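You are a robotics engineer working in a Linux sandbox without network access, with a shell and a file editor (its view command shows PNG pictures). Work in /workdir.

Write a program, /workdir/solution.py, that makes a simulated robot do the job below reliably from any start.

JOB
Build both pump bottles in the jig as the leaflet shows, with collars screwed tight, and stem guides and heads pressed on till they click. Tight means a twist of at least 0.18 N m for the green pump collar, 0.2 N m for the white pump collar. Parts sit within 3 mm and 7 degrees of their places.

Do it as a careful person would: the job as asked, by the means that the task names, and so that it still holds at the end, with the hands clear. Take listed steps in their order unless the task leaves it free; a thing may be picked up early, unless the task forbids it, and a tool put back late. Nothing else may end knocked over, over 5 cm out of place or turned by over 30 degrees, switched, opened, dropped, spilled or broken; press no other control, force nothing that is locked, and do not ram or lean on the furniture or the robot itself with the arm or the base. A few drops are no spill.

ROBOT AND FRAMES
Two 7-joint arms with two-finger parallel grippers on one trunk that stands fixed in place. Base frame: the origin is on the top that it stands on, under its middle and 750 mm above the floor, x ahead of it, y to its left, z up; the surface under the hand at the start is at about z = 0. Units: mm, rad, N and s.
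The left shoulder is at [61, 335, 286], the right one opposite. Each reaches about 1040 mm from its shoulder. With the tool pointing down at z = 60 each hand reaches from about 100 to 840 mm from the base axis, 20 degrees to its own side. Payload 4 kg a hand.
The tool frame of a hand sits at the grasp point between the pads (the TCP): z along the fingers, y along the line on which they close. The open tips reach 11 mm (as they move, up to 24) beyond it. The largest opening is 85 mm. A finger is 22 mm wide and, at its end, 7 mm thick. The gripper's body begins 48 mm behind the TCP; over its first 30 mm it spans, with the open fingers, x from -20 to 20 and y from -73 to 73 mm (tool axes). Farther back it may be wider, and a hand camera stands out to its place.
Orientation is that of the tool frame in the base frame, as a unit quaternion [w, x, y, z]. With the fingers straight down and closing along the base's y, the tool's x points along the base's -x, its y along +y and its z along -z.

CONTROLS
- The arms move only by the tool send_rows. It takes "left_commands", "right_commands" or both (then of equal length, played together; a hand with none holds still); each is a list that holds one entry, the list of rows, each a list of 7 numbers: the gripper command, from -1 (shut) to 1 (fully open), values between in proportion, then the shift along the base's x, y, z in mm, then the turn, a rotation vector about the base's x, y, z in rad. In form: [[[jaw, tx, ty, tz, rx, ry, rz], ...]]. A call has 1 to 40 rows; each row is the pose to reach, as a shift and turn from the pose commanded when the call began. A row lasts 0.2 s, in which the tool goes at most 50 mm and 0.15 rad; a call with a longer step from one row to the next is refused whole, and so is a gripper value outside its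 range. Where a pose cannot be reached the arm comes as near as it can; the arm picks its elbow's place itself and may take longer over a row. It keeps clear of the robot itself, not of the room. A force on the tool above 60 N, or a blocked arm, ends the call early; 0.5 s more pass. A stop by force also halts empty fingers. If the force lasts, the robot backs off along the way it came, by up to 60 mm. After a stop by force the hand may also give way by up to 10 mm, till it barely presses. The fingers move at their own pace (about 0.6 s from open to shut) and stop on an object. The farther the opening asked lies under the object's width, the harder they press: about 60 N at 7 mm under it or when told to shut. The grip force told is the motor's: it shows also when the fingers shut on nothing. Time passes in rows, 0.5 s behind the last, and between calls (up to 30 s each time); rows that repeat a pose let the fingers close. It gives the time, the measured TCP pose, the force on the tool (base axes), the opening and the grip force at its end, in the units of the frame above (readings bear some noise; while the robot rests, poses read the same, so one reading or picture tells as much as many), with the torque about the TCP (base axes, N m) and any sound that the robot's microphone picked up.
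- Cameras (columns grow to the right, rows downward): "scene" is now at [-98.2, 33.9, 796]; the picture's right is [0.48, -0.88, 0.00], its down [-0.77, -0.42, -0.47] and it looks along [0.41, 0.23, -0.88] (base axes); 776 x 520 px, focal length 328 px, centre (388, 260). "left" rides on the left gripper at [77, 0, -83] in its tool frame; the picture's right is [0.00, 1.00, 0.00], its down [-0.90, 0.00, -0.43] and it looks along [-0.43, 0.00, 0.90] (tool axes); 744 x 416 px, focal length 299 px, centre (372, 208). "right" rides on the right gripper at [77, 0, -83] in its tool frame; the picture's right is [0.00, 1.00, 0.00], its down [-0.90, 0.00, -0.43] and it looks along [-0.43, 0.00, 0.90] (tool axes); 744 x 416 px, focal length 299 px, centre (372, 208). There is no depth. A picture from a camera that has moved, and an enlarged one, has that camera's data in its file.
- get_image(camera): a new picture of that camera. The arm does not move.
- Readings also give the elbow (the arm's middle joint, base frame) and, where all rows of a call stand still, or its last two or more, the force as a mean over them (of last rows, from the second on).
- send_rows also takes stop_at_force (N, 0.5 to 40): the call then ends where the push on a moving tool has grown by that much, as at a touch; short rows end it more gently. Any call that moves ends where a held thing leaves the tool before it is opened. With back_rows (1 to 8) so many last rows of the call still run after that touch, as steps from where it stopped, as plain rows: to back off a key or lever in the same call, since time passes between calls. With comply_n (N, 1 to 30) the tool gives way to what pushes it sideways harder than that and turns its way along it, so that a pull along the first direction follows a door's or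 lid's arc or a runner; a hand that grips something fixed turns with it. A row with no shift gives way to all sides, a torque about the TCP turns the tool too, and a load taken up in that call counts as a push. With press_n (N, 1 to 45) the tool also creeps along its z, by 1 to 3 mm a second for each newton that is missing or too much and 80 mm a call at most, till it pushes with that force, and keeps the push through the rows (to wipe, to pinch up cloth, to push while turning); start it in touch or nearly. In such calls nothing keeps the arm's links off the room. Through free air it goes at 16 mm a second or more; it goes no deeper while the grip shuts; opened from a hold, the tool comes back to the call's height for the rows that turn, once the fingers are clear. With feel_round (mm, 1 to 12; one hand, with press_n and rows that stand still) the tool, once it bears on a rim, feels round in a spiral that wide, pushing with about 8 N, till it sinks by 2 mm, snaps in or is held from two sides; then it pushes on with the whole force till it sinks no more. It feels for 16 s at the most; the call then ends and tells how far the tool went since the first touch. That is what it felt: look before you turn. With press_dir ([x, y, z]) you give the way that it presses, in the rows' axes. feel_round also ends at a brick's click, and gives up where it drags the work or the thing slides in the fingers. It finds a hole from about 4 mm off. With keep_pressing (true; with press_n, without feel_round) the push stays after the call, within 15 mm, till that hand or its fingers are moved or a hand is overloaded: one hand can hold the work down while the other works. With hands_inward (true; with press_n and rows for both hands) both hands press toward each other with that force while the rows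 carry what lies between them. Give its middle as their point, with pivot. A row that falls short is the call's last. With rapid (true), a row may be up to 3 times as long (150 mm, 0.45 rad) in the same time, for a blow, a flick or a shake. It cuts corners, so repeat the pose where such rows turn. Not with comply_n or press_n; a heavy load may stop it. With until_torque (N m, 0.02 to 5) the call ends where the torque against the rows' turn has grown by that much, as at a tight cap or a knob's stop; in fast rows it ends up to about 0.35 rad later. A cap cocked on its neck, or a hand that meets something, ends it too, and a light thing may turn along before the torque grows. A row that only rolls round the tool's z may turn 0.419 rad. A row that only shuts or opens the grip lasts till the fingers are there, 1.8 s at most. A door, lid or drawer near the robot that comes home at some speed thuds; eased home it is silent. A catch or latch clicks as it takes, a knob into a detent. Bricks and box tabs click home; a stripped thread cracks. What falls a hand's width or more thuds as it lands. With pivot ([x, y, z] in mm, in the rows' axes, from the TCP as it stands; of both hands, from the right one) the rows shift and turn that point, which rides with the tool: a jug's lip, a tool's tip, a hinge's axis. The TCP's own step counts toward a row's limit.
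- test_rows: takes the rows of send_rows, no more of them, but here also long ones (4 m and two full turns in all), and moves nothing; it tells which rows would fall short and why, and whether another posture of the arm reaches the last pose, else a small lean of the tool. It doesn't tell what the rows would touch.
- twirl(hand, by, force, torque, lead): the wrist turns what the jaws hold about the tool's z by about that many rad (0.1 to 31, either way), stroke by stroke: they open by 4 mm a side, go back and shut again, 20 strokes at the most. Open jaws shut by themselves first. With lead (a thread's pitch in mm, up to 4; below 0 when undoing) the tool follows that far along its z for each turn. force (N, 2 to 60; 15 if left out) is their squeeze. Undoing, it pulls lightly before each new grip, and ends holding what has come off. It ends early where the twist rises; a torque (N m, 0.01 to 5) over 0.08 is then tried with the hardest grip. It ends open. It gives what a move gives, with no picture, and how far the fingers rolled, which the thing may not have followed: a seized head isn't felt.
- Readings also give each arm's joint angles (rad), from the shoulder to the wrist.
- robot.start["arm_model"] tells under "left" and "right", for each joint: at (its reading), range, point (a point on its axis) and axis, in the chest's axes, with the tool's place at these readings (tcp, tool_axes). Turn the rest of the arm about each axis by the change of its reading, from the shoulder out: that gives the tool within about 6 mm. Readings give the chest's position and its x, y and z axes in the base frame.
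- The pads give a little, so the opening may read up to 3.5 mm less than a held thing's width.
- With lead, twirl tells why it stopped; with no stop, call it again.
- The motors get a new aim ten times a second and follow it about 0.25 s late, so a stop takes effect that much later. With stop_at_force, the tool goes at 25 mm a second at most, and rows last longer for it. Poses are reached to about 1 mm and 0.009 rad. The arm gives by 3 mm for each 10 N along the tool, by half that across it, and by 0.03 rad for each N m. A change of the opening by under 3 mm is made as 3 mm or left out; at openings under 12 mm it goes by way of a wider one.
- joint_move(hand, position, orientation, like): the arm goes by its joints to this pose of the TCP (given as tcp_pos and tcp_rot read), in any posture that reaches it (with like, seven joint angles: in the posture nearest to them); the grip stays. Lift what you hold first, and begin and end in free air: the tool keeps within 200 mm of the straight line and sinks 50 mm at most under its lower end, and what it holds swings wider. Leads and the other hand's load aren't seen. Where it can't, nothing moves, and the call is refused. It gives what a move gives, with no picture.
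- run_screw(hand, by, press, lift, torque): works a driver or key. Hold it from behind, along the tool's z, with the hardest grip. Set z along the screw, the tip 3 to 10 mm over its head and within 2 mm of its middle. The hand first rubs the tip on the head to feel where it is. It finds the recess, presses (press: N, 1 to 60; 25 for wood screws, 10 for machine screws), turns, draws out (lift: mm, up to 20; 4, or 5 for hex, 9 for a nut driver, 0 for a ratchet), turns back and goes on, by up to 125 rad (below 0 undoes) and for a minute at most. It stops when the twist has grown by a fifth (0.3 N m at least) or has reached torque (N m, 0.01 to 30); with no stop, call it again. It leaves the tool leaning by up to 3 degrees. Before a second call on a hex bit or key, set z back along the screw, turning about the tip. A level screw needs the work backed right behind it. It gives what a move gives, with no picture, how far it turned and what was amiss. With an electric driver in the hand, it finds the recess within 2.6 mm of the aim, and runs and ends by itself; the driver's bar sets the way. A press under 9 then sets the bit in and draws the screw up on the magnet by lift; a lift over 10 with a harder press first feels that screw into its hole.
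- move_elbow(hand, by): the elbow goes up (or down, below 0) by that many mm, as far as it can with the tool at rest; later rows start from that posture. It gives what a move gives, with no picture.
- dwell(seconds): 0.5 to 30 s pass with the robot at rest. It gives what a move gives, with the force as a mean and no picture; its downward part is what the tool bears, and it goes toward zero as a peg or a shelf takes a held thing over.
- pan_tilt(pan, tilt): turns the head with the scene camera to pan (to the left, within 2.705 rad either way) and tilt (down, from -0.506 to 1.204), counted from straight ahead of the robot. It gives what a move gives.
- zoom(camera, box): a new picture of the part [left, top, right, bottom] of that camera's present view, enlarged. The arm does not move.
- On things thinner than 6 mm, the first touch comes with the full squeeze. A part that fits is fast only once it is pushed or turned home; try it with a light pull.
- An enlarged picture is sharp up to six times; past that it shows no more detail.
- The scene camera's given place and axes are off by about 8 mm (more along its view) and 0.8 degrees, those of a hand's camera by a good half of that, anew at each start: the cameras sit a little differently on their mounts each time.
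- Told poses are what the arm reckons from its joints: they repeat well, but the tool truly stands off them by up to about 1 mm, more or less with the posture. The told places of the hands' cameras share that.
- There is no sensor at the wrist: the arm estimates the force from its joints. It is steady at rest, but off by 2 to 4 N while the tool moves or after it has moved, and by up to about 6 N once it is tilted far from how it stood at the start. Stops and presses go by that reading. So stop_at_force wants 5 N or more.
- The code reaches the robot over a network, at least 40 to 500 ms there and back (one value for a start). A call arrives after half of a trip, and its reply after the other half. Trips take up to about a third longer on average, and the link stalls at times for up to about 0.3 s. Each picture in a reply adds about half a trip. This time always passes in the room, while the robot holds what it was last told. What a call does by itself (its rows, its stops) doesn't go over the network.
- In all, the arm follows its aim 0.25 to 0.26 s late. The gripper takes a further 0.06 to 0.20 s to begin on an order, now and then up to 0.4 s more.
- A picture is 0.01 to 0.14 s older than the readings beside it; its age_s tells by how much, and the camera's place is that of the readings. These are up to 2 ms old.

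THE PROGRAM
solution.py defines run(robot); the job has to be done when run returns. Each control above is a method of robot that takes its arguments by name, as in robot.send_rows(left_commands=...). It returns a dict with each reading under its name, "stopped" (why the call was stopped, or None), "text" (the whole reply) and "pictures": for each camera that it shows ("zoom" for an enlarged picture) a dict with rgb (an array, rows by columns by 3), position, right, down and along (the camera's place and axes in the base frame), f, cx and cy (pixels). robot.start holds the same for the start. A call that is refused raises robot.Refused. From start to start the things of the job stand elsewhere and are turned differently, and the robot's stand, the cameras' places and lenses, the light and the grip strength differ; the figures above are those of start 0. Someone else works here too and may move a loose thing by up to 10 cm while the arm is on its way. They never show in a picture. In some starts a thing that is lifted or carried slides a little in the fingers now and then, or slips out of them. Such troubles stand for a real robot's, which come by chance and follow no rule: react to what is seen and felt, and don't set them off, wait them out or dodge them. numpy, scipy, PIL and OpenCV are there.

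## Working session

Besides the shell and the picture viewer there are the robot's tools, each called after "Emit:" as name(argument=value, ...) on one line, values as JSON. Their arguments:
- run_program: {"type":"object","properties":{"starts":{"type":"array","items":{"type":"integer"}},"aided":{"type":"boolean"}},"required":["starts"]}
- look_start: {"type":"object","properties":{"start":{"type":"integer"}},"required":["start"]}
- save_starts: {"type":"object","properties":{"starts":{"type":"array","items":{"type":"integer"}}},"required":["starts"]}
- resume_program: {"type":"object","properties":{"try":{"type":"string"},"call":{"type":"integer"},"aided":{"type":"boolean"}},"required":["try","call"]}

Start 0 reads:
time: 0.0
left_tcp_pos: [432.6, 452.8, 279.1]
left_tcp_rot: [-0.001, 0.001, 1.0, -0.001]
left_ft_force: [0.0, 0.0, 0.0]
left_wrist_torque: [0.0, 0.0, 0.0]
left_finger_gap: 85.3
left_grasp_force: 0.0
left_joint angles: [0.105, 0.246, 0.541, 1.698, -0.133, 1.236, -2.672]
left_elbow: [164.9, 325.1, 693.1]
right_tcp_pos: [375.3, 24.8, 278.8]
right_tcp_rot: [0.0, 0.0, 1.0, 0.0]
right_ft_force: [0.0, 0.0, 0.0]
right_wrist_torque: [0.0, 0.0, 0.0]
right_finger_gap: 85.3
right_grasp_force: 0.2
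right_joint angles: [0.829, 0.421, -0.019, 1.414, 0.009, 1.309, 2.293]
right_elbow: [180.1, -206.8, 670.1]
chest position: [-0.0, 0.0, 285.8]
chest axes: [[1.0, 0.0, 0.0], [0.0, 1.0, 0.0], [0.0, 0.0, 1.0]]
head pan, tilt: [0.503, 1.08]
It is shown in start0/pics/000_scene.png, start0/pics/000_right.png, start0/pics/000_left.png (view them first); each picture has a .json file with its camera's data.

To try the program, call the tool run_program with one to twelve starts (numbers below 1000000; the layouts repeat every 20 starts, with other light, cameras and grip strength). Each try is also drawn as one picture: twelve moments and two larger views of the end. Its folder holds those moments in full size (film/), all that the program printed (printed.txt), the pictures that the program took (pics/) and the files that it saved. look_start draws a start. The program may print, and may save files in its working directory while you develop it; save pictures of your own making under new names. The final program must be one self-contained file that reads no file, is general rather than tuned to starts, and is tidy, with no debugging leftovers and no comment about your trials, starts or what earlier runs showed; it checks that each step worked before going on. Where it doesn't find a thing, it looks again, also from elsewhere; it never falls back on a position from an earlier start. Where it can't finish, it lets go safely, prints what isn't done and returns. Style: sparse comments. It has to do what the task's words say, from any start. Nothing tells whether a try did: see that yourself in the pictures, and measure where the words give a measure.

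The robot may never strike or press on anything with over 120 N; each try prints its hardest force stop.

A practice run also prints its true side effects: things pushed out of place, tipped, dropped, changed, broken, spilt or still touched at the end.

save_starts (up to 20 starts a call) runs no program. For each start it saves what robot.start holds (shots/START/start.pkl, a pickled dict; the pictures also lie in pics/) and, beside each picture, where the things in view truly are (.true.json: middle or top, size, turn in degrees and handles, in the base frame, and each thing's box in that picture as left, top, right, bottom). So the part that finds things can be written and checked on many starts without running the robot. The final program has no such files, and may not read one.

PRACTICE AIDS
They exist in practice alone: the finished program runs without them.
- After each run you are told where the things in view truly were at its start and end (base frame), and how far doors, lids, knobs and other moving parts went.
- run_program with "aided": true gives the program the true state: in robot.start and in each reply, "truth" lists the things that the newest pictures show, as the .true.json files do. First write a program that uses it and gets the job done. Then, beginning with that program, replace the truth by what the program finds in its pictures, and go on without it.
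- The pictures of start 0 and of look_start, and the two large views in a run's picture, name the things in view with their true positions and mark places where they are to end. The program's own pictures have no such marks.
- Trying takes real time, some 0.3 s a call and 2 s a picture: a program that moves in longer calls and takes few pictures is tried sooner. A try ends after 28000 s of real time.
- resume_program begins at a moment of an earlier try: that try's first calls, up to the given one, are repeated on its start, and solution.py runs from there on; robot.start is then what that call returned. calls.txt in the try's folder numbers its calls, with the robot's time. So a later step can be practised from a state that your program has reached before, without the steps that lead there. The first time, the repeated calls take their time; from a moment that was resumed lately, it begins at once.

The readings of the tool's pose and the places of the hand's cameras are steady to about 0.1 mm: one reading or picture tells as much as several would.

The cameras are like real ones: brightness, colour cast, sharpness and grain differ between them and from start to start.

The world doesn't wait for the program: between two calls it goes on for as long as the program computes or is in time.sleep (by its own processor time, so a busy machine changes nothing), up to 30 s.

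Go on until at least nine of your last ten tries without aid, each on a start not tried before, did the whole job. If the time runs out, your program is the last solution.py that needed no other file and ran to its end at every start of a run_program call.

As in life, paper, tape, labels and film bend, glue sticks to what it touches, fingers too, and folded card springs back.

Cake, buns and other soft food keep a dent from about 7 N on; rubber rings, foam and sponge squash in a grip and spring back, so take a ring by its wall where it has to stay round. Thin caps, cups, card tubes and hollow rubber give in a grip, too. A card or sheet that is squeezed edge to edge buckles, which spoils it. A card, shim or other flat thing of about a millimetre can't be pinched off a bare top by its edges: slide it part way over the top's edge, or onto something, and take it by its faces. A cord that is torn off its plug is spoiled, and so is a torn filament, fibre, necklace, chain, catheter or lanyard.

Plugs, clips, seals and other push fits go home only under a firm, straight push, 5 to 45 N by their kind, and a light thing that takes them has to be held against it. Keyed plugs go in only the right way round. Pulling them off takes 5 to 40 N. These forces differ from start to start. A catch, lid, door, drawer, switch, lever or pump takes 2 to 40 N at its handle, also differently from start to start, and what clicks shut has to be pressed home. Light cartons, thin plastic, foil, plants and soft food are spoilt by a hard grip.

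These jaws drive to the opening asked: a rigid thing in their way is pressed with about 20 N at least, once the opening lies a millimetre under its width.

```bash
cd /workdir; ls -laR . | head -50; cat start0/pics/*.json; nproc; free -g; python3 -c "import cv2, numpy, scipy; print(cv2.__version__, numpy.__version__, scipy.__version__)"; pip list 2>/dev/null
```

```text
.:
total 16
drwxr-xr-x  4 agent agent 4096 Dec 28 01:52 .
drwxr-xr-x 22 root  root  4096 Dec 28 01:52 ..
drwxr-xr-x  2 agent agent 4096 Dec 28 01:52 pics
drwxr-xr-x  3 agent agent 4096 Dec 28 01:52 start0

./pics:
total 8
drwxr-xr-x 2 agent agent 4096 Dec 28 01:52 .
drwxr-xr-x 4 agent agent 4096 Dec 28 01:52 ..

./start0:
total 12
drwxr-xr-x 3 agent agent 4096 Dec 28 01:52 .
drwxr-xr-x 4 agent agent 4096 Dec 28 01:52 ..
drwxr-xr-x 2 agent agent 4096 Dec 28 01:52 pics

./start0/pics:
total 1412
drwxr-xr-x 2 agent agent   4096 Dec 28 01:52 .
drwxr-xr-x 3 agent agent   4096 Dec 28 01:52 ..
-rw-r--r-- 1 agent agent    192 Jan  1  1970 000_left.json
-rw-r--r-- 1 agent agent 493303 Jan  1  1970 000_left.png
-rw-r--r-- 1 agent agent    192 Jan  1  1970 000_right.json
-rw-r--r-- 1 agent agent 416437 Jan  1  1970 000_right.png
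-rw-r--r-- 1 agent agent    193 Jan  1  1970 000_scene.json
-rw-r--r-- 1 agent agent 509855 Jan  1  1970 000_scene.png
{"position": [356.8, 452.5, 361.9], "right": [0.0006, 1.0, -0.0004], "down": [0.9033, -0.0005, 0.429], "along": [0.429, -0.0006, -0.9033], "f": 298.6, "cx": 372.0, "cy": 208.0, "age_s": 0.047}{"position": [300.3, 25.6, 362.0], "right": [-0.0008, 1.0, -0.0002], "down": [0.9032, 0.0008, 0.4292], "along": [0.4292, 0.0002, -0.9032], "f": 298.6, "cx": 372.0, "cy": 208.0, "age_s": 0.047}{"position": [-98.2, 33.9, 796.0], "right": [0.4816, -0.8764, 0.0], "down": [-0.7727, -0.4247, -0.4718], "along": [0.4134, 0.2272, -0.8817], "f": 327.8, "cx": 388.0, "cy": 260.0, "age_s": 0.03}2
               total        used        free      shared  buff/cache   available
Mem:               3           0           3           0           0           3
Swap:              0           0           0
4.12.0 2.3.5 1.16.1
```

View /workdir/start0/pics/000_scene.png

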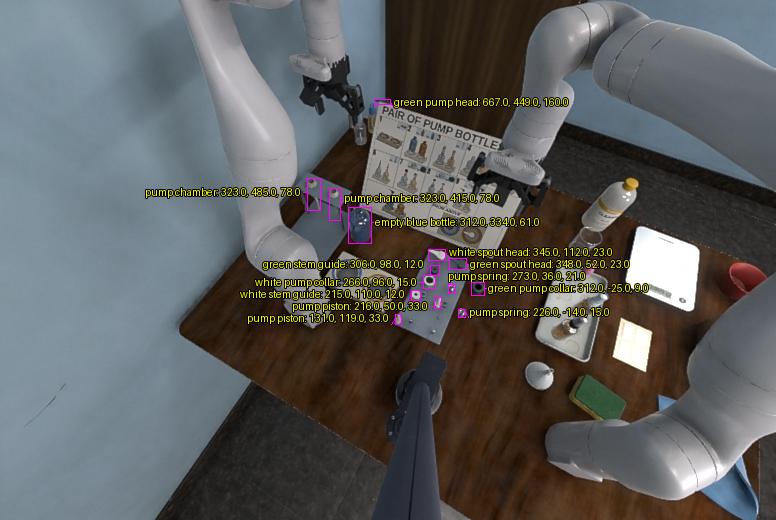

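View /workdir/start0/pics/000_right.png

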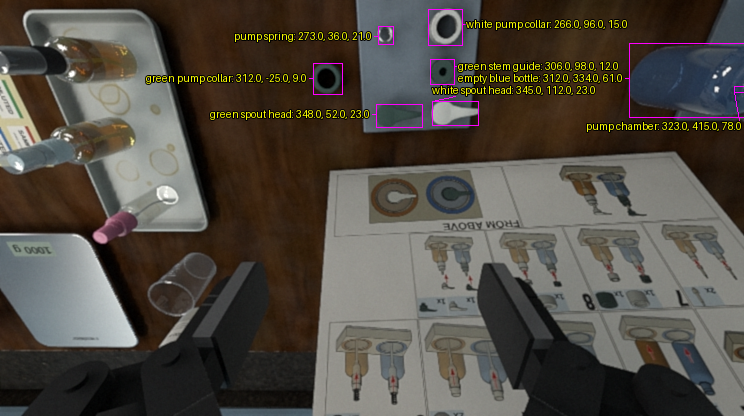

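View /workdir/start0/pics/000_left.png

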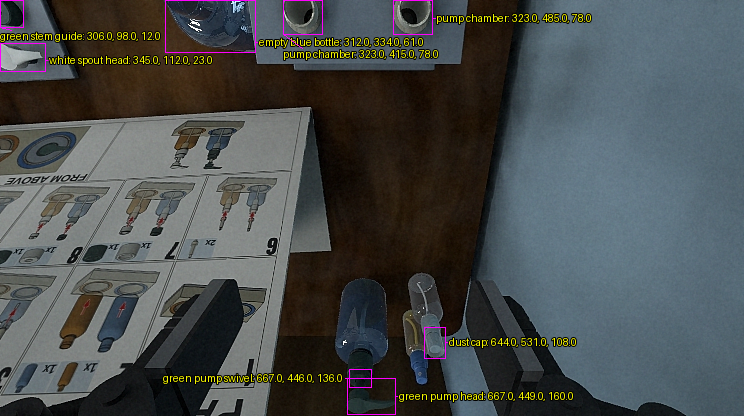

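Emit:
save_starts(starts=[0,1,2,3,4,5,6,7,8,9,10,11,12,13,14,15,16,17,18,19])

```text
shots/0: start.pkl, pics/000_scene.true.json, pics/000_right.true.json, pics/000_left.true.json
shots/1: start.pkl, pics/000_scene.true.json, pics/000_right.true.json, pics/000_left.true.json
shots/2: start.pkl, pics/000_scene.true.json, pics/000_right.true.json, pics/000_left.true.json
shots/3: start.pkl, pics/000_scene.true.json, pics/000_right.true.json, pics/000_left.true.json
shots/4: start.pkl, pics/000_scene.true.json, pics/000_right.true.json, pics/000_left.true.json
shots/5: start.pkl, pics/000_scene.true.json, pics/000_right.true.json, pics/000_left.true.json
shots/6: start.pkl, pics/000_scene.true.json, pics/000_right.true.json, pics/000_left.true.json
shots/7: start.pkl, pics/000_scene.true.json, pics/000_right.true.json, pics/000_left.true.json
shots/8: start.pkl, pics/000_scene.true.json, pics/000_right.true.json, pics/000_left.true.json
shots/9: start.pkl, pics/000_scene.true.json, pics/000_right.true.json, pics/000_left.true.json
shots/10: start.pkl, pics/000_scene.true.json, pics/000_right.true.json, pics/000_left.true.json
shots/11: start.pkl, pics/000_scene.true.json, pics/000_right.true.json, pics/000_left.true.json
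shots/12: start.pkl, pics/000_scene.true.json, pics/000_right.true.json, pics/000_left.true.json
shots/13: start.pkl, pics/000_scene.true.json, pics/000_right.true.json, pics/000_left.true.json
shots/14: start.pkl, pics/000_scene.true.json, pics/000_right.true.json, pics/000_left.true.json
shots/15: start.pkl, pics/000_scene.true.json, pics/000_right.true.json, pics/000_left.true.json
shots/16: start.pkl, pics/000_scene.true.json, pics/000_right.true.json, pics/000_left.true.json
shots/17: start.pkl, pics/000_scene.true.json, pics/000_right.true.json, pics/000_left.true.json
shots/18: start.pkl, pics/000_scene.true.json, pics/000_right.true.json, pics/000_left.true.json
shots/19: start.pkl, pics/000_scene.true.json, pics/000_right.true.json, pics/000_left.true.json
```

```bash
cd /workdir; ls shots/0 shots/0/pics; cat shots/0/pics/000_scene.true.json; echo; python3 -c "
import pickle
s=pickle.load(open('shots/0/start.pkl','rb'))
for k,v in s.items():
    if k=='pictures':
        for c,p in v.items(): print(c,{a:(b if a!='rgb' else b.shape) for a,b in p.items()})
    else: print(k,repr(v))
"
```

```text
shots/0:
pics
start.pkl

shots/0/pics:
000_left.json
000_left.png
000_left.true.json
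000_right.json
000_right.png
000_right.true.json
000_scene.json
000_scene.png
000_scene.true.json
{"time_s": 0.0, "things": [{"name": "empty blue bottle", "centre": [312.0, 334.0, 61.0], "size": [58.0, 58.0, 122.0], "yaw": 77.0, "tilt": 0, "foot_top_z": [0.0, 122.0], "box": [348, 207, 371, 243]}, {"name": "pump chamber", "centre": [323.0, 485.0, 78.0], "size": [24.0, 24.0, 126.0], "yaw": 0.0, "tilt": 0, "foot_top_z": [15.0, 141.0], "box": [307, 178, 320, 210]}, {"name": "pump spring", "centre": [273.0, 36.0, 21.0], "size": [14.0, 13.0, 30.0], "yaw": 19.0, "tilt": 0, "foot_top_z": [6.0, 36.0], "box": [448, 284, 455, 293]}, {"name": "pump piston", "centre": [216.0, 50.0, 33.0], "size": [16.0, 16.0, 54.0], "yaw": 152.0, "tilt": 0, "foot_top_z": [6.0, 60.0], "box": [434, 297, 441, 308]}, {"name": "pump chamber", "centre": [323.0, 415.0, 78.0], "size": [24.0, 24.0, 126.0], "yaw": 0.0, "tilt": 0, "foot_top_z": [15.0, 141.0], "box": [329, 188, 340, 220]}, {"name": "pump spring", "centre": [226.0, -14.0, 15.0], "size": [14.0, 13.0, 30.0], "yaw": -84.0, "tilt": 0, "foot_top_z": [0.0, 30.0], "box": [458, 309, 465, 317]}, {"name": "pump piston", "centre": [131.0, 119.0, 33.0], "size": [16.0, 16.0, 54.0], "yaw": -24.0, "tilt": 0, "foot_top_z": [6.0, 60.0], "box": [395, 314, 401, 324]}, {"name": "green pump collar", "centre": [312.0, -25.0, 9.0], "size": [29.0, 29.0, 18.0], "yaw": 109.0, "tilt": 0, "foot_top_z": [0.0, 19.0], "box": [471, 282, 484, 295]}, {"name": "green stem guide", "centre": [306.0, 98.0, 12.0], "size": [24.0, 24.0, 12.0], "yaw": 3.0, "tilt": 0, "foot_top_z": [6.0, 18.0], "box": [430, 265, 439, 275]}, {"name": "green spout head", "centre": [348.0, 52.0, 23.0], "size": [49.0, 24.0, 22.0], "yaw": -87.0, "tilt": 0, "foot_top_z": [12.0, 34.0], "box": [449, 258, 466, 269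]}, {"name": "white pump collar", "centre": [266.0, 96.0, 15.0], "size": [29.0, 29.0, 18.0], "yaw": 3.0, "tilt": 0, "foot_top_z": [6.0, 25.0], "box": [423, 275, 435, 288]}, {"name": "white stem guide", "centre": [215.0, 110.0, 12.0], "size": [24.0, 24.0, 12.0], "yaw": 175.0, "tilt": 0, "foot_top_z": [6.0, 18.0], "box": [411, 290, 420, 300]}, {"name": "white spout head", "centre": [345.0, 112.0, 23.0], "size": [49.0, 24.0, 22.0], "yaw": -87.0, "tilt": 0, "foot_top_z": [12.0, 34.0], "box": [428, 249, 445, 260]}, {"name": "green pump head", "centre": [667.0, 449.0, 160.0], "handles": [[667.0, 446.0, 168.0]], "moves": "slides", "axis": [0.0, 0.0, -1.0], "now": -0.0, "shut_open": [0.0, 11.0], "box": [374, 99, 390, 104]}, {"name": "green pump swivel", "centre": [667.0, 446.0, 136.0], "moves": "turns", "axis": [0.0, 0.0, 1.0], "pivot": [667.0, 446.0, 115.0], "now": 0.0, "shut_open": [0.0, 90.0]}, {"name": "dust cap", "centre": [644.0, 531.0, 108.0], "size": [20.0, 20.0, 28.0], "yaw": -106.0, "tilt": 0, "foot_top_z": [94.0, 122.0]}]}
stopped None
text 'time: 0.0\nleft_tcp_pos: [432.6, 452.8, 279.1]\nleft_tcp_rot: [-0.001, 0.001, 1.0, -0.001]\nleft_ft_force: [0.0, 0.0, 0.0]\nleft_wrist_torque: [0.0, 0.0, 0.0]\nleft_finger_gap: 85.3\nleft_grasp_force: 0.0\nleft_joint angles: [0.105, 0.246, 0.541, 1.698, -0.133, 1.236, -2.672]\nleft_elbow: [164.9, 325.1, 693.1]\nright_tcp_pos: [375.3, 24.8, 278.8]\nright_tcp_rot: [0.0, 0.0, 1.0, 0.0]\nright_ft_force: [0.0, 0.0, 0.0]\nright_wrist_torque: [0.0, 0.0, 0.0]\nright_finger_gap: 85.3\nright_grasp_force: 0.2\nright_joint angles: [0.829, 0.421, -0.019, 1.414, 0.009, 1.309, 2.293]\nright_elbow: [180.1, -206.8, 670.1]\nchest position: [-0.0, 0.0, 285.8]\nchest axes: [[1.0, 0.0, 0.0], [0.0, 1.0, 0.0], [0.0, 0.0, 1.0]]\nhead pan, tilt: [0.503, 1.08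]'
time 0.0
left_tcp_pos [432.6, 452.8, 279.1]
left_tcp_rot [-0.001, 0.001, 1.0, -0.001]
left_ft_force [0.0, 0.0, 0.0]
left_wrist_torque [0.0, 0.0, 0.0]
left_finger_gap 85.3
left_grasp_force 0.0
left_joint angles [0.105, 0.246, 0.541, 1.698, -0.133, 1.236, -2.672]
left_elbow [164.9, 325.1, 693.1]
right_tcp_pos [375.3, 24.8, 278.8]
right_tcp_rot [0.0, 0.0, 1.0, 0.0]
right_ft_force [0.0, 0.0, 0.0]
right_wrist_torque [0.0, 0.0, 0.0]
right_finger_gap 85.3
right_grasp_force 0.2
right_joint angles [0.829, 0.421, -0.019, 1.414, 0.009, 1.309, 2.293]
right_elbow [180.1, -206.8, 670.1]
chest position [-0.0, 0.0, 285.8]
chest axes [[1.0, 0.0, 0.0], [0.0, 1.0, 0.0], [0.0, 0.0, 1.0]]
head pan, tilt [0.503, 1.08]
scene {'position': array([-98.2,  33.9, 796. ]), 'right': array([ 0.4816, -0.8764,  0.    ]), 'down': array([-0.7727, -0.4247, -0.4718]), 'along': array([ 0.4134,  0.2272, -0.8817]), 'f': 327.8, 'cx': 388.0, 'cy': 260.0, 'age_s': 0.03, 'rgb': (520, 776, 3)}
right {'position': array([300.3,  25.6, 362. ]), 'right': array([-8.e-04,  1.e+00, -2.e-04]), 'down': array([9.032e-01, 8.000e-04, 4.292e-01]), 'along': array([ 4.292e-01,  2.000e-04, -9.032e-01]), 'f': 298.6, 'cx': 372.0, 'cy': 208.0, 'age_s': 0.047, 'rgb': (416, 744, 3)}
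left {'position': array([356.8, 452.5, 361.9]), 'right': array([ 6.e-04,  1.e+00, -4.e-04]), 'down': array([ 9.033e-01, -5.000e-04,  4.290e-01]), 'along': array([ 4.290e-01, -6.000e-04, -9.033e-01]), 'f': 298.6, 'cx': 372.0, 'cy': 208.0, 'age_s': 0.047, 'rgb': (416, 744, 3)}
arm_model {'left': {'at': [0.10402, 0.24539, 0.5414, 1.69821, -0.13334, 1.23604, -2.67192], 'range': [[-3.05433, 3.05433], [-2.19911, 2.19911], [-3.05433, 3.05433], [0.03491, 2.53073], [-3.05433, 3.05433], [-2.04204, 2.04204], [-3.05433, 3.05433]], 'point': [[60.0, 330.0, -128.3], [60.6, 335.3, 0.0], [112.0, 336.4, 204.1], [165.5, 325.3, 407.4], [343.7, 408.3, 337.9], [433.0, 453.3, 302.9], [432.9, 453.0, 135.5]], 'axis': [[0.0, 0.0, -1.0], [0.1038, 0.9946, 0.0], [0.2416, -0.0252, 0.9701], [-0.4083, 0.9042, 0.1252], [0.8425, 0.426, -0.3297], [-0.4514, 0.8923, -0.0004], [-0.001, -0.0009, -1.0]], 'slides': [False, False, False, False, False, False, False], 'tcp': [432.7, 452.9, -6.6], 'tool_axes': [[-1.0, 0.0014, 0.001], [0.0014, 1.0, -0.0009], [-0.001, -0.0009, -1.0]]}, 'right': {'at': [0.82973, 0.4201, -0.0185, 1.41407, 0.00803, 1.3083, 2.29301], 'range': [[-3.05433, 3.05433], [-2.19911, 2.19911], [-3.05433, 3.05433], [0.03491, 2.53073], [-3.05433, 3.05433], [-2.04204, 2.04204], [-3.05433, 3.05433]], 'point': [[60.0, -330.0, -128.3], [64.0, -333.6, 0.0], [126.6, -274.6, 192.1], [179.7, -207.1, 384.3], [308.0, -51.9, 330.1], [375.5, 25.0, 302.5], [375.3, 25.0, 135.1]], 'axis': [[0.0, 0.0, 1.0], [-0.7378, 0.6751, 0.0], [-0.2753, -0.3009, -0.9131], [-0.749, 0.6625, 0.0075], [-0.6382, -0.7245, 0.2602], [-0.7504, 0.6609, -0.0002], [0.0003, 0.0007, 1.0]], 'slides': [False, False, False, False, False, False, False], 'tcp': [375.3, 24.9, -7.0], 'tool_axes': [[-1.0, -0.0002, 0.0003], [-0.0002, 1.0, -0.0007],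 [-0.0003, -0.0007, -1.0]]}}
```

```bash
cd /workdir; mkdir -p tmp; python3 -c "
import pickle, json, numpy as np, cv2
ims=[]
for i in range(20):
    s=pickle.load(open(f'shots/{i}/start.pkl','rb'))
    print(i, s['left_tcp_pos'], s['right_tcp_pos'], s['head pan, tilt'], s['chest position'], s['pictures']['scene']['f'], s['pictures']['left']['f'],s['pictures']['right']['f'])
    T={}
    for c in ['scene','left','right']:
        for t in json.load(open(f'shots/{i}/pics/000_{c}.true.json'))['things']:
            T[(t['name'],tuple(t['centre']))]=t
    for k,t in sorted(T.items()):
        print('    ',t['name'],t['centre'],t.get('size'),t.get('yaw'),t.get('tilt'),t.get('foot_top_z'))
    im=s['pictures']['scene']['rgb'][:,:,::-1].copy()
    cv2.putText(im,str(i),(10,30),0,1,(0,255,255),2)
    ims.append(im)
for j in range(5):
    a=ims[4*j:4*j+4]
    cv2.imwrite(f'tmp/sc{j}.png',np.vstack([np.hstack(a[:2]),np.hstack(a[2:])]))
" | head -150
```

```text
0 [432.6, 452.8, 279.1] [375.3, 24.8, 278.8] [0.503, 1.08] [-0.0, 0.0, 285.8] 327.8 298.6 298.6
     dust cap [644.0, 531.0, 108.0] [20.0, 20.0, 28.0] -106.0 0 [94.0, 122.0]
     empty blue bottle [312.0, 334.0, 61.0] [58.0, 58.0, 122.0] 77.0 0 [0.0, 122.0]
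     green pump collar [312.0, -25.0, 9.0] [29.0, 29.0, 18.0] 109.0 0 [0.0, 19.0]
     green pump head [667.0, 449.0, 160.0] None None None None
     green pump swivel [667.0, 446.0, 136.0] None None None None
     green spout head [348.0, 52.0, 23.0] [49.0, 24.0, 22.0] -87.0 0 [12.0, 34.0]
     green stem guide [306.0, 98.0, 12.0] [24.0, 24.0, 12.0] 3.0 0 [6.0, 18.0]
     pump chamber [323.0, 415.0, 78.0] [24.0, 24.0, 126.0] 0.0 0 [15.0, 141.0]
     pump chamber [323.0, 485.0, 78.0] [24.0, 24.0, 126.0] 0.0 0 [15.0, 141.0]
     pump piston [131.0, 119.0, 33.0] [16.0, 16.0, 54.0] -24.0 0 [6.0, 60.0]
     pump piston [216.0, 50.0, 33.0] [16.0, 16.0, 54.0] 152.0 0 [6.0, 60.0]
     pump spring [226.0, -14.0, 15.0] [14.0, 13.0, 30.0] -84.0 0 [0.0, 30.0]
     pump spring [273.0, 36.0, 21.0] [14.0, 13.0, 30.0] 19.0 0 [6.0, 36.0]
     white pump collar [266.0, 96.0, 15.0] [29.0, 29.0, 18.0] 3.0 0 [6.0, 25.0]
     white spout head [345.0, 112.0, 23.0] [49.0, 24.0, 22.0] -87.0 0 [12.0, 34.0]
     white stem guide [215.0, 110.0, 12.0] [24.0, 24.0, 12.0] 175.0 0 [6.0, 18.0]
1 [375.4, 502.1, 363.6] [376.2, -0.5, 359.7] [0.33, 1.002] [0.1, -0.2, 285.8] 377.8 298.6 298.6
     empty blue bottle [323.0, 394.0, 67.0] [58.0, 58.0, 122.0] -155.0 0 [6.0, 128.0]
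     empty brown bottle [354.0, 500.0, 67.0] [58.0, 58.0, 122.0] 81.0 0 [6.0, 128.0]
     green pump collar [260.0, -10.0, 13.0] [29.0, 29.0, 18.0] -82.0 15 [-1.0, 26.0]
     green spout head [433.0, -32.0, 11.0] [49.0, 24.0, 22.0] 42.0 0 [0.0, 22.0]
     green stem guide [255.0, 122.0, 12.0] [24.0, 24.0, 12.0] 11.0 0 [6.0, 18.0]
     pump chamber [435.0, 397.0, 78.0] [24.0, 24.0, 126.0] -3.0 0 [15.0, 141.0]
     pump chamber [438.0, 467.0, 78.0] [24.0, 24.0, 126.0] -3.0 0 [15.0, 141.0]
     pump piston [346.0, 48.0, 33.0] [16.0, 16.0, 54.0] -108.0 0 [6.0, 60.0]
     pump piston [363.0, 4.0, 33.0] [16.0, 16.0, 54.0] 42.0 0 [6.0, 60.0]
     pump spring [280.0, 28.0, 21.0] [14.0, 13.0, 30.0] -1.0 0 [6.0, 36.0]
     pump spring [320.0, -15.0, 7.0] [14.0, 13.0, 30.0] 179.0 90 [-3.0, 16.0]
     valve ball [240.0, 28.0, 17.0] [9.0, 9.0, 9.0] -1.0 0 [13.0, 22.0]
     valve ball [240.0, 88.0, 17.0] [9.0, 9.0, 9.0] -1.0 0 [13.0, 22.0]
     white pump collar [360.0, 87.0, 15.0] [29.0, 29.0, 18.0] -1.0 0 [6.0, 25.0]
     white spout head [429.0, 115.0, 17.0] [49.0, 24.0, 22.0] -167.0 0 [6.0, 28.0]
     white stem guide [400.0, 27.0, 12.0] [24.0, 24.0, 12.0] -1.0 0 [6.0, 18.0]
2 [422.3, 477.6, 310.7] [371.7, 53.9, 281.3] [0.714, 0.993] [0.0, 0.3, 285.7] 370.7 298.6 298.6
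     empty blue bottle [233.0, 429.0, 67.0] [58.0, 58.0, 122.0] -110.0 0 [6.0, 128.0]
     empty brown bottle [376.0, 510.0, 67.0] [58.0, 58.0, 122.0] 167.0 0 [6.0, 128.0]
     green pump collar [372.0, 25.0, 15.0] [29.0, 29.0, 18.0] 0.0 0 [6.0, 25.0]
     green spout head [365.0, -25.0, 11.0] [49.0, 24.0, 22.0] 157.0 0 [0.0, 22.0]
     green stem guide [421.0, 39.0, 12.0] [24.0, 24.0, 12.0] -15.0 0 [6.0, 18.0]
     pump chamber [414.0, 403.0, 78.0] [24.0, 24.0, 126.0] -11.0 0 [15.0, 141.0]
     pump chamber [427.0, 471.0, 78.0] [24.0, 24.0, 126.0] -11.0 0 [15.0, 141.0]
     pump piston [332.0, 25.0, 35.0] [16.0, 16.0, 54.0] 0.0 0 [8.0, 62.0]
     pump piston [451.0, -24.0, 27.0] [16.0, 16.0, 54.0] -95.0 0 [0.0, 54.0]
     pump spring [234.0, -15.0, 15.0] [14.0, 13.0, 30.0] -153.0 0 [0.0, 30.0]
     pump spring [240.0, 145.0, 7.0] [14.0, 13.0, 30.0] 0.0 90 [-2.0, 15.0]
     valve ball [252.0, 25.0, 17.0] [9.0, 9.0, 9.0] 0.0 0 [13.0, 22.0]
     valve ball [252.0, 85.0, 17.0] [9.0, 9.0, 9.0] 0.0 0 [13.0, 22.0]
     white pump collar [370.0, 129.0, 14.0] [29.0, 29.0, 18.0] -23.0 19 [-2.0, 29.0]
     white spout head [452.0, 97.0, 23.0] [49.0, 24.0, 22.0] -90.0 0 [12.0, 34.0]
     white stem guide [304.0, 96.0, 12.0] [24.0, 24.0, 12.0] 142.0 0 [6.0, 18.0]
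3 [347.6, 490.2, 364.0] [376.0, 18.0, 315.3] [0.496, 1.038] [-0.0, 0.1, 285.8] 370.9 298.6 298.6
     empty blue bottle [405.0, 377.0, 61.0] [58.0, 58.0, 122.0] -163.0 0 [0.0, 122.0]
     empty brown bottle [257.0, 508.0, 67.0] [58.0, 58.0, 122.0] 17.0 0 [6.0, 128.0]
     green pump collar [322.0, 75.0, 15.0] [29.0, 29.0, 18.0] 0.0 0 [6.0, 25.0]
     green spout head [238.0, 14.0, 11.0] [49.0, 24.0, 22.0] 95.0 0 [0.0, 22.0]
     green stem guide [362.0, 135.0, 12.0] [24.0, 24.0, 12.0] 0.0 0 [6.0, 18.0]
     pump chamber [373.0, 465.0, 78.0] [24.0, 24.0, 126.0] 0.0 0 [15.0, 141.0]
     pump chamber [373.0, 535.0, 78.0] [24.0, 24.0, 126.0] 0.0 0 [15.0, 141.0]
     pump piston [189.0, 39.0, 27.0] [16.0, 16.0, 54.0] 24.0 0 [0.0, 54.0]
     pump piston [360.0, 101.0, 33.0] [16.0, 16.0, 54.0] 83.0 0 [6.0, 60.0]
     pump spring [236.0, 187.0, 7.0] [14.0, 13.0, 30.0] 0.0 90 [-2.0, 15.0]
     pump spring [261.0, 113.0, 21.0] [14.0, 13.0, 30.0] 76.0 0 [6.0, 36.0]
     valve ball [202.0, 75.0, 17.0] [9.0, 9.0, 9.0] 0.0 0 [13.0, 22.0]
     valve ball [202.0, 135.0, 17.0] [9.0, 9.0, 9.0] 0.0 0 [13.0, 22.0]
     white pump collar [322.0, 135.0, 15.0] [29.0, 29.0, 18.0] 0.0 0 [6.0, 25.0]
     white spout head [404.0, 168.0, 11.0] [49.0, 24.0, 22.0] 89.0 0 [0.0, 22.0]
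     white stem guide [326.0, 33.0, 6.0] [24.0, 24.0, 12.0] -82.0 0 [0.0, 12.0]
4 [378.3, 501.0, 336.4] [371.1, 64.2, 323.6] [0.38, 0.998] [0.0, 0.1, 285.7] 338.9 298.6 298.6
     empty blue bottle [230.0, 406.0, 67.0] [58.0, 58.0, 122.0] -128.0 0 [6.0, 128.0]
     empty brown bottle [338.0, 513.0, 67.0] [58.0, 58.0, 122.0] 85.0 0 [6.0, 128.0]
     green pump collar [300.0, 129.0, 13.0] [29.0, 29.0, 18.0] -173.0 18 [-1.0, 27.0]
     green spout head [452.0, 37.0, 23.0] [49.0, 24.0, 22.0] -90.0 0 [12.0, 34.0]
     green stem guide [371.0, 114.0, 12.0] [24.0, 24.0, 12.0] 86.0 0 [6.0, 18.0]
     pump chamber [406.0, 486.0, 78.0] [24.0, 24.0, 126.0] 2.0 0 [15.0, 141.0]
     pump chamber [409.0, 417.0, 78.0] [24.0, 24.0, 126.0] 2.0 0 [15.0, 141.0]
     pump piston [249.0, 115.0, 33.0] [16.0, 16.0, 54.0] -92.0 0 [6.0, 60.0]
     pump piston [344.0, -21.0, 27.0] [16.0, 16.0, 54.0] 175.0 0 [0.0, 54.0]
     pump spring [327.0, 49.0, 21.0] [14.0, 13.0, 30.0] -125.0 0 [6.0, 36.0]
     pump spring [395.0, 38.0, 21.0] [14.0, 13.0, 30.0] -92.0 0 [6.0, 36.0]
     valve ball [252.0, 25.0, 17.0] [9.0, 9.0, 9.0] 0.0 0 [13.0, 22.0]
     valve ball [252.0, 85.0, 17.0] [9.0, 9.0, 9.0] 0.0 0 [13.0, 22.0]
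     white pump collar [308.0, -7.0, 14.0] [29.0, 29.0, 18.0] 2.0 21 [0.0, 28.0]
     white spout head [452.0, 97.0, 23.0] [49.0, 24.0, 22.0] -90.0 0 [12.0, 34.0]
     white stem guide [395.0, -18.0, 6.0] [24.0, 24.0, 12.0] 32.0 0 [0.0, 12.0]
5 [423.5, 340.5, 346.3] [454.1, -74.1, 299.5] [0.41, 0.958] [0.1, 0.1, 285.7] 337.0 298.6 298.6
     empty blue bottle [169.0, 313.0, 65.0] [58.0, 58.0, 122.0] 175.0 12 [-2.0, 131.0]
     empty brown bottle [207.0, 398.0, 67.0] [58.0, 58.0, 122.0] 91.0 0 [6.0, 128.0]
     green pump collar [397.0, -122.0, 9.0] [29.0, 29.0, 18.0] -145.0 0 [0.0, 19.0]
     green spout head [393.0, -61.0, 23.0] [49.0, 24.0, 22.0] -94.0 0 [12.0, 34.0]
     green stem guide [357.0, -10.0, 12.0] [24.0, 24.0, 12.0] -4.0 0 [6.0, 18.0]
     pink spray button [502.0, -345.0, 106.0] None None None None
     pump chamber [365.0, 385.0, 78.0] [24.0, 24.0, 126.0] 5.0 0 [15.0, 141.0]
     pump chamber [371.0, 315.0, 78.0] [24.0, 24.0, 126.0] 5.0 0 [15.0, 141.0]
     pump leaflet [571.0, -2.0, 133.0] [420.0, 193.0, 265.0] -99.0 0 [0.0, 265.0]
     pump piston [221.0, -31.0, 33.0] [16.0, 16.0, 54.0] 98.0 0 [6.0, 60.0]
     pump piston [257.0, -27.0, 33.0] [16.0, 16.0, 54.0] 29.0 0 [6.0, 60.0]
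     pump spring [237.0, -114.0, 15.0] [14.0, 13.0, 30.0] 134.0 0 [0.0, 30.0]
     pump spring [244.0, 20.0, 21.0] [14.0, 13.0, 30.0] 53.0 0 [6.0, 36.0]
     white pump collar [317.0, -8.0, 15.0] [29.0, 29.0, 18.0] -4.0 0 [6.0, 25.0]
     white spout head [397.0, -1.0, 23.0] [49.0, 24.0, 22.0] -94.0 0 [12.0, 34.0]
     white stem guide [310.0, -46.0, 12.0] [24.0, 24.0, 12.0] -94.0 0 [6.0, 18.0]
6 [496.9, 468.3, 323.0] [375.6, -14.2, 299.3] [0.401, 1.007] [-0.0, 0.1, 285.9] 336.4 298.6 298.6
     empty blue bottle [221.0, 449.0, 65.0] [58.0, 58.0, 122.0] -163.0 11 [-2.0, 131.0]
     empty brown bottle [328.0, 487.0, 67.0] [58.0, 58.0, 122.0] 0.0 0 [6.0, 128.0]
     green pump collar [361.0, -8.0, 14.0] [29.0, 29.0, 18.0] 43.0 21 [-2.0, 30.0]
     green spout head [452.0, 37.0, 23.0] [49.0, 24.0, 22.0] -90.0 0 [12.0, 34.0]
     green stem guide [412.0, 85.0, 12.0] [24.0, 24.0, 12.0] 0.0 0 [6.0, 18.0]
     pump chamber [423.0, 415.0, 78.0] [24.0, 24.0, 126.0] 0.0 0 [15.0, 141.0]
     pump chamber [423.0, 485.0, 78.0] [24.0, 24.0, 126.0] 0.0 0 [15.0, 141.0]
     pump piston [280.0, 144.0, 21.0] [16.0, 16.0, 54.0] -73.0 47 [-4.0, 45.0]
     pump piston [308.0, 27.0, 33.0] [16.0, 16.0, 54.0] -21.0 0 [6.0, 60.0]
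     pump spring [232.0, 59.0, 21.0] [14.0, 13.0, 30.0] 165.0 0 [6.0, 36.0]
     pump spring [440.0, -21.0, 7.0] [14.0, 13.0, 30.0] 179.0 90 [0.0, 13.0]
     valve ball [252.0, 25.0, 17.0] [9.0, 9.0, 9.0] 0.0 0 [13.0, 22.0]
     valve ball [252.0, 85.0, 17.0] [9.0, 9.0, 9.0] 0.0 0 [13.0, 22.0]
     white pump collar [372.0, 85.0, 15.0] [29.0, 29.0, 18.0] 0.0 0 [6.0, 25.0]
     white spout head [452.0, 97.0, 23.0] [49.0, 24.0, 22.0] -90.0 0 [12.0, 34.0]
     white stem guide [412.0, 25.0, 12.0] [24.0, 24.0, 12.0] 0.0 0 [6.0, 18.0]
7 [418.4, 466.6, 337.1] [375.3, 27.7, 352.6] [0.377, 1.04] [0.1, -0.2, 285.9] 394.3 298.6 298.6
     chamber board [296.0, 451.0, 64.0] [150.0, 220.0, 128.0] -96.0 0 [0.0, 128.0]
     empty blue bottle [199.0, 401.0, 67.0] [58.0, 58.0, 122.0] -79.0 0 [6.0, 128.0]
     empty brown bottle [245.0, 495.0, 67.0] [58.0, 58.0, 122.0] 82.0 0 [6.0, 128.0]
     green pump collar [204.0, -25.0, 9.0] [29.0, 29.0, 18.0] -62.0 0 [0.0, 19.0]
     green pump head [704.0, 450.0, 160.0] None None None None
     green spout head [402.0, 37.0, 23.0] [49.0, 24.0, 22.0] -90.0 0 [12.0, 34.0]
     green stem guide [282.0, 84.0, 12.0] [24.0, 24.0, 12.0] 2.0 0 [6.0, 18.0]
     pump chamber [367.0, 408.0, 78.0] [24.0, 24.0, 126.0] -6.0 0 [15.0, 141.0]
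     pump chamber [374.0, 478.0, 78.0] [24.0, 24.0, 126.0] -6.0 0 [15.0, 141.0]
     pump piston [276.0, 118.0, 33.0] [16.0, 16.0, 54.0] 178.0 0 [6.0, 60.0]
     pump piston [303.0, 28.0, 33.0] [16.0, 16.0, 54.0] 111.0 0 [6.0, 60.0]
     pump spring [268.0, 10.0, 21.0] [14.0, 13.0, 30.0] 40.0 0 [6.0, 36.0]
     pump spring [307.0, -19.0, 7.0] [14.0, 13.0, 30.0] -177.0 90 [-3.0, 16.0]
     white pump collar [322.0, 85.0, 15.0] [29.0, 29.0, 18.0] 0.0 0 [6.0, 25.0]
     white spout head [242.0, 91.0, 17.0] [49.0, 24.0, 22.0] 89.0 0 [6.0, 28.0]
     white stem guide [346.0, -7.0, 10.0] [24.0, 24.0, 12.0] -92.0 24 [0.0, 21.0]
8 [489.5, 539.6, 300.4] [376.0, 14.4, 338.1] [0.613, 0.873] [0.1, -0.0, 285.8] 302.6 298.6 298.6
     empty blue bottle [220.0, 433.0, 64.0] [58.0, 58.0, 122.0] -176.0 11 [-1.0, 130.0]
     empty brown bottle [346.0, 495.0, 67.0] [58.0, 58.0, 122.0] 102.0 0 [6.0, 128.0]
     green pump collar [380.0, 128.0, 14.0] [29.0, 29.0, 18.0] 21.0 20 [-2.0, 29.0]
     green spout head [446.0, -30.0, 11.0] [49.0, 24.0, 22.0] 101.0 0 [0.0, 22.0]
     green stem guide [317.0, -19.0, 6.0] [24.0, 24.0, 12.0] 40.0 0 [0.0, 12.0]
     pump chamber [423.0, 415.0, 78.0] [24.0, 24.0, 126.0] 0.0 0 [15.0, 141.0]
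     pump chamber [423.0, 485.0, 78.0] [24.0, 24.0, 126.0] 0.0 0 [15.0, 141.0]
     pump piston [285.0, 144.0, 21.0] [16.0, 16.0, 54.0] 114.0 47 [-5.0, 46.0]
     pump piston [332.0, 25.0, 35.0] [16.0, 16.0, 54.0] 0.0 0 [8.0, 62.0]
     pump spring [322.0, 138.0, 7.0] [14.0, 13.0, 30.0] 5.0 90 [-2.0, 15.0]
     pump spring [369.0, -18.0, 15.0] [14.0, 13.0, 30.0] 59.0 0 [0.0, 30.0]
     valve ball [252.0, 25.0, 17.0] [9.0, 9.0, 9.0] 0.0 0 [13.0, 22.0]
     valve ball [252.0, 85.0, 17.0] [9.0, 9.0, 9.0] 0.0 0 [13.0, 22.0]Traceback (most recent call last):
  File "<string>", line 6, in <module>
    print(i, s['left_tcp_pos'], s['right_tcp_pos'], s['head pan, tilt'], s['chest position'], s['pictures']['scene']['f'], s['pictures']['left']['f'],s['pictures']['right']['f'])
    ~~~~~^^^^^^^^^^^^^^^^^^^^^^^^^^^^^^^^^^^^^^^^^^^^^^^^^^^^^^^^^^^^^^^^^^^^^^^^^^^^^^^^^^^^^^^^^^^^^^^^^^^^^^^^^^^^^^^^^^^^^^^^^^^^^^^^^^^^^^^^^^^^^^^^^^^^^^^^^^^^^^^^^^^^^^^^^
BrokenPipeError: [Errno 32] Broken pipe
```

```bash
cd /workdir; cat > tmp/dump.py <<'E'
import pickle, json, numpy as np, cv2
ims=[]
out=open('tmp/all.txt','w')
for i in range(20):
    s=pickle.load(open(f'shots/{i}/start.pkl','rb'))
    print(i, s['left_tcp_pos'], s['right_tcp_pos'], s['head pan, tilt'],file=out)
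    T={}
    for c in ['scene','left','right']:
        for t in json.load(open(f'shots/{i}/pics/000_{c}.true.json'))['things']:
            T[(t['name'],tuple(t['centre']))]=t
    for k,t in sorted(T.items()):
        print('  ',t['name'],[int(v) for v in t['centre']],t.get('yaw'),t.get('tilt'),file=out)
    im=s['pictures']['scene']['rgb'][:,:,::-1].copy()
    cv2.putText(im,str(i),(10,30),0,1,(0,255,255),2)
    ims.append(im)
for j in range(5):
    a=ims[4*j:4*j+4]
    cv2.imwrite(f'tmp/sc{j}.png',np.vstack([np.hstack(a[:2]),np.hstack(a[2:])]))
E
python3 tmp/dump.py; sed -n '/^9 /,$p' tmp/all.txt | grep -v chamber
```

```text
9 [390.5, 490.7, 363.2] [375.7, 5.1, 261.2] [0.672, 1.091]
   empty blue bottle [247, 389, 67] 93.0 0
   empty brown bottle [279, 469, 67] -12.0 0
   green pump collar [372, 25, 15] 0.0 0
   green spout head [311, 36, 17] -1.0 0
   green stem guide [294, 126, 11] 167.0 26
   pump piston [273, -13, 27] 150.0 0
   pump piston [360, 127, 27] -153.0 0
   pump spring [231, 59, 21] -47.0 0
   pump spring [413, 74, 21] -19.0 0
   valve ball [252, 25, 17] 0.0 0
   valve ball [252, 85, 17] 0.0 0
   white pump collar [372, 85, 15] 0.0 0
   white spout head [452, 97, 23] -90.0 0
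   white stem guide [351, -26, 6] -101.0 0
10 [415.4, 537.3, 264.1] [374.2, 39.2, 325.5] [0.48, 0.885]
   empty blue bottle [354, 446, 67] 164.0 0
   empty brown bottle [335, 525, 67] 3.0 0
   green pump collar [434, 27, 9] -86.0 0
   green spout head [452, 87, 23] -90.0 0
   green stem guide [412, 135, 12] 0.0 0
   pump piston [271, 184, 6] 109.0 97
   pump piston [370, 167, 33] -31.0 0
   pump spring [261, 25, 15] 98.0 0
   pump spring [404, 190, 7] 0.0 90
   valve ball [252, 75, 17] 0.0 0
   valve ball [252, 135, 17] 0.0 0
   white pump collar [322, 35, 12] -168.0 14
   white spout head [325, 92, 17] -20.0 0
   white stem guide [379, 41, 10] -34.0 21
11 [455.5, 432.1, 352.8] [375.4, 27.0, 267.5] [0.71, 0.997]
   empty blue bottle [243, 440, 67] 150.0 0
   empty brown bottle [340, 497, 67] 131.0 0
   green pump collar [302, 44, 15] -76.0 0
   green spout head [452, 37, 23] -90.0 0
   green stem guide [347, -6, 11] -168.0 29
   pump piston [388, 0, 33] 147.0 0
   pump piston [447, -25, 27] 7.0 0
   pump spring [286, -12, 15] 102.0 0
   pump spring [405, 139, 7] -1.0 90
   valve ball [252, 25, 17] 0.0 0
   valve ball [252, 85, 17] 0.0 0
   white pump collar [294, 129, 13] -9.0 18
   white spout head [452, 97, 23] -90.0 0
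   white stem guide [354, 127, 10] -87.0 24
12 [382.9, 496.6, 364.0] [373.2, 45.9, 277.7] [0.827, 1.201]
   empty blue bottle [235, 394, 67] -26.0 0
   empty brown bottle [244, 492, 67] -51.0 0
   green pump collar [245, -22, 9] 48.0 0
   green spout head [204, 47, 17] -71.0 0
   green stem guide [156, -25, 6] -116.0 0
   pump leaflet [539, 121, 133] -76.0 0
   pump parts board [252, 60, 10] -90.0 0
   pump piston [136, 128, 27] -18.0 0
   pump piston [307, 16, 33] -52.0 0
   pump spring [249, 63, 21] -125.0 0
   pump spring [268, 138, 7] -8.0 90
   white pump collar [309, 62, 15] -170.0 0
   white spout head [323, 124, 17] -62.0 0
   white stem guide [319, -28, 6] 25.0 0
13 [427.2, 458.7, 313.3] [373.9, 37.3, 315.8] [0.428, 0.998]
   empty blue bottle [310, 413, 67] -108.0 0
   empty brown bottle [227, 495, 67] -98.0 0
   green pump collar [335, -18, 9] -26.0 0
   green spout head [452, 37, 23] -90.0 0
   green stem guide [404, -22, 6] -162.0 0
   pump piston [247, 145, 22] 63.0 44
   pump piston [283, -12, 27] -108.0 0
   pump spring [316, 61, 21] 133.0 0
   pump spring [362, 121, 21] 17.0 0
   valve ball [252, 25, 17] 0.0 0
   valve ball [252, 85, 17] 0.0 0
   white pump collar [368, 32, 15] 168.0 0
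   white spout head [452, 97, 23] -90.0 0
   white stem guide [412, 25, 12] 0.0 0
14 [431.0, 490.8, 276.6] [375.3, 25.6, 290.1] [0.735, 0.969]
   empty blue bottle [415, 339, 61] 87.0 0
   empty brown bottle [323, 468, 67] 16.0 0
   green pump collar [323, 49, 15] -80.0 0
   green spout head [452, 37, 23] -90.0 0
   green stem guide [412, 85, 12] 0.0 0
   pump piston [248, 52, 33] -66.0 0
   pump piston [316, 144, 21] -143.0 47
   pump spring [279, 4, 21] -102.0 0
   pump spring [292, 85, 21] 0.0 0
   valve ball [252, 25, 17] 0.0 0
   valve ball [252, 85, 17] 0.0 0
   white pump collar [363, 105, 15] -59.0 0
   white spout head [394, -20, 11] 94.0 0
   white stem guide [411, 128, 10] -86.0 23
15 [378.6, 495.7, 364.0] [370.8, 63.5, 234.1] [0.606, 1.051]
   empty blue bottle [232, 415, 67] 94.0 0
   empty brown bottle [251, 510, 67] 78.0 0
   green pump collar [447, -22, 9] 155.0 0
   green spout head [452, 37, 23] -90.0 0
   green stem guide [412, 85, 12] 0.0 0
   pump piston [302, -27, 27] 10.0 0
   pump piston [375, 16, 33] 161.0 0
   pump spring [236, 112, 21] 115.0 0
   pump spring [322, 7, 21] -160.0 0
   valve ball [252, 25, 17] 0.0 0
   valve ball [252, 85, 17] 0.0 0
   white pump collar [230, -19, 9] 53.0 0
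   white spout head [332, 114, 17] -112.0 0
   white stem guide [420, 128, 10] -116.0 22
16 [424.7, 461.0, 308.1] [373.6, 43.9, 339.5] [0.702, 1.091]
   empty blue bottle [235, 436, 64] 132.0 11
   empty brown bottle [377, 489, 67] 68.0 0
   green pump collar [405, 52, 15] -96.0 0
   green spout head [452, 37, 23] -90.0 0
   green stem guide [379, 128, 10] 88.0 21
   pump piston [325, 55, 33] 71.0 0
   pump piston [445, 101, 33] -169.0 0
   pump spring [323, -9, 15] -167.0 0
   pump spring [359, -15, 15] 4.0 0
   valve ball [252, 25, 17] 0.0 0
   valve ball [252, 85, 17] 0.0 0
   white pump collar [308, 100, 15] 71.0 0
   white spout head [410, -32, 11] 116.0 0
   white stem guide [272, -27, 6] 170.0 0
17 [435.0, 417.7, 318.0] [375.3, 21.8, 262.9] [0.553, 0.853]
   empty blue bottle [280, 423, 67] -5.0 0
   empty brown bottle [335, 492, 67] -5.0 0
   green pump collar [337, -25, 9] 174.0 0
   green spout head [452, 37, 23] -90.0 0
   green stem guide [373, 57, 12] 169.0 0
   pump piston [301, 37, 33] -54.0 0
   pump piston [338, 54, 33] -86.0 0
   pump spring [245, 53, 21] 25.0 0
   pump spring [290, -25, 15] -103.0 0
   valve ball [252, 25, 17] 0.0 0
   valve ball [252, 85, 17] 0.0 0
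   white pump collar [334, 126, 14] -2.0 23
   white spout head [452, 97, 23] -90.0 0
   white stem guide [391, 117, 12] -69.0 0
18 [412.5, 538.6, 364.0] [376.5, 4.4, 263.2] [0.37, 1.012]
   empty blue bottle [346, 406, 67] 176.0 0
   empty brown bottle [305, 515, 67] -150.0 0
   green pump collar [345, 54, 15] -10.0 0
   green spout head [448, 58, 23] -86.0 0
   green stem guide [289, 2, 10] 28.0 23
   pump parts board [347, 74, 10] -86.0 0
   pump piston [302, 62, 33] -40.0 0
   pump piston [403, -23, 27] -126.0 0
   pump spring [298, 99, 21] -86.0 0
   pump spring [452, -27, 15] -158.0 0
   valve ball [249, 32, 17] 4.0 0
   white pump collar [337, 123, 15] -41.0 0
   white spout head [444, 118, 23] -86.0 0
   white stem guide [392, 98, 12] 69.0 0
19 [456.5, 481.6, 281.5] [377.0, -1.0, 341.9] [0.4, 0.949]
   empty blue bottle [238, 424, 67] -7.0 0
   empty brown bottle [234, 508, 67] -25.0 0
   green pump collar [372, 25, 15] 0.0 0
   green spout head [452, 37, 23] -90.0 0
   green stem guide [412, 85, 12] 0.0 0
   pump piston [322, 58, 33] 148.0 0
   pump piston [337, 127, 27] 39.0 0
   pump spring [279, 69, 21] -128.0 0
   pump spring [325, -14, 15] 59.0 0
   valve ball [252, 25, 17] 0.0 0
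   valve ball [252, 85, 17] 0.0 0
   white pump collar [372, 85, 15] 0.0 0
   white spout head [452, 97, 23] -90.0 0
   white stem guide [448, -23, 6] 114.0 0
```

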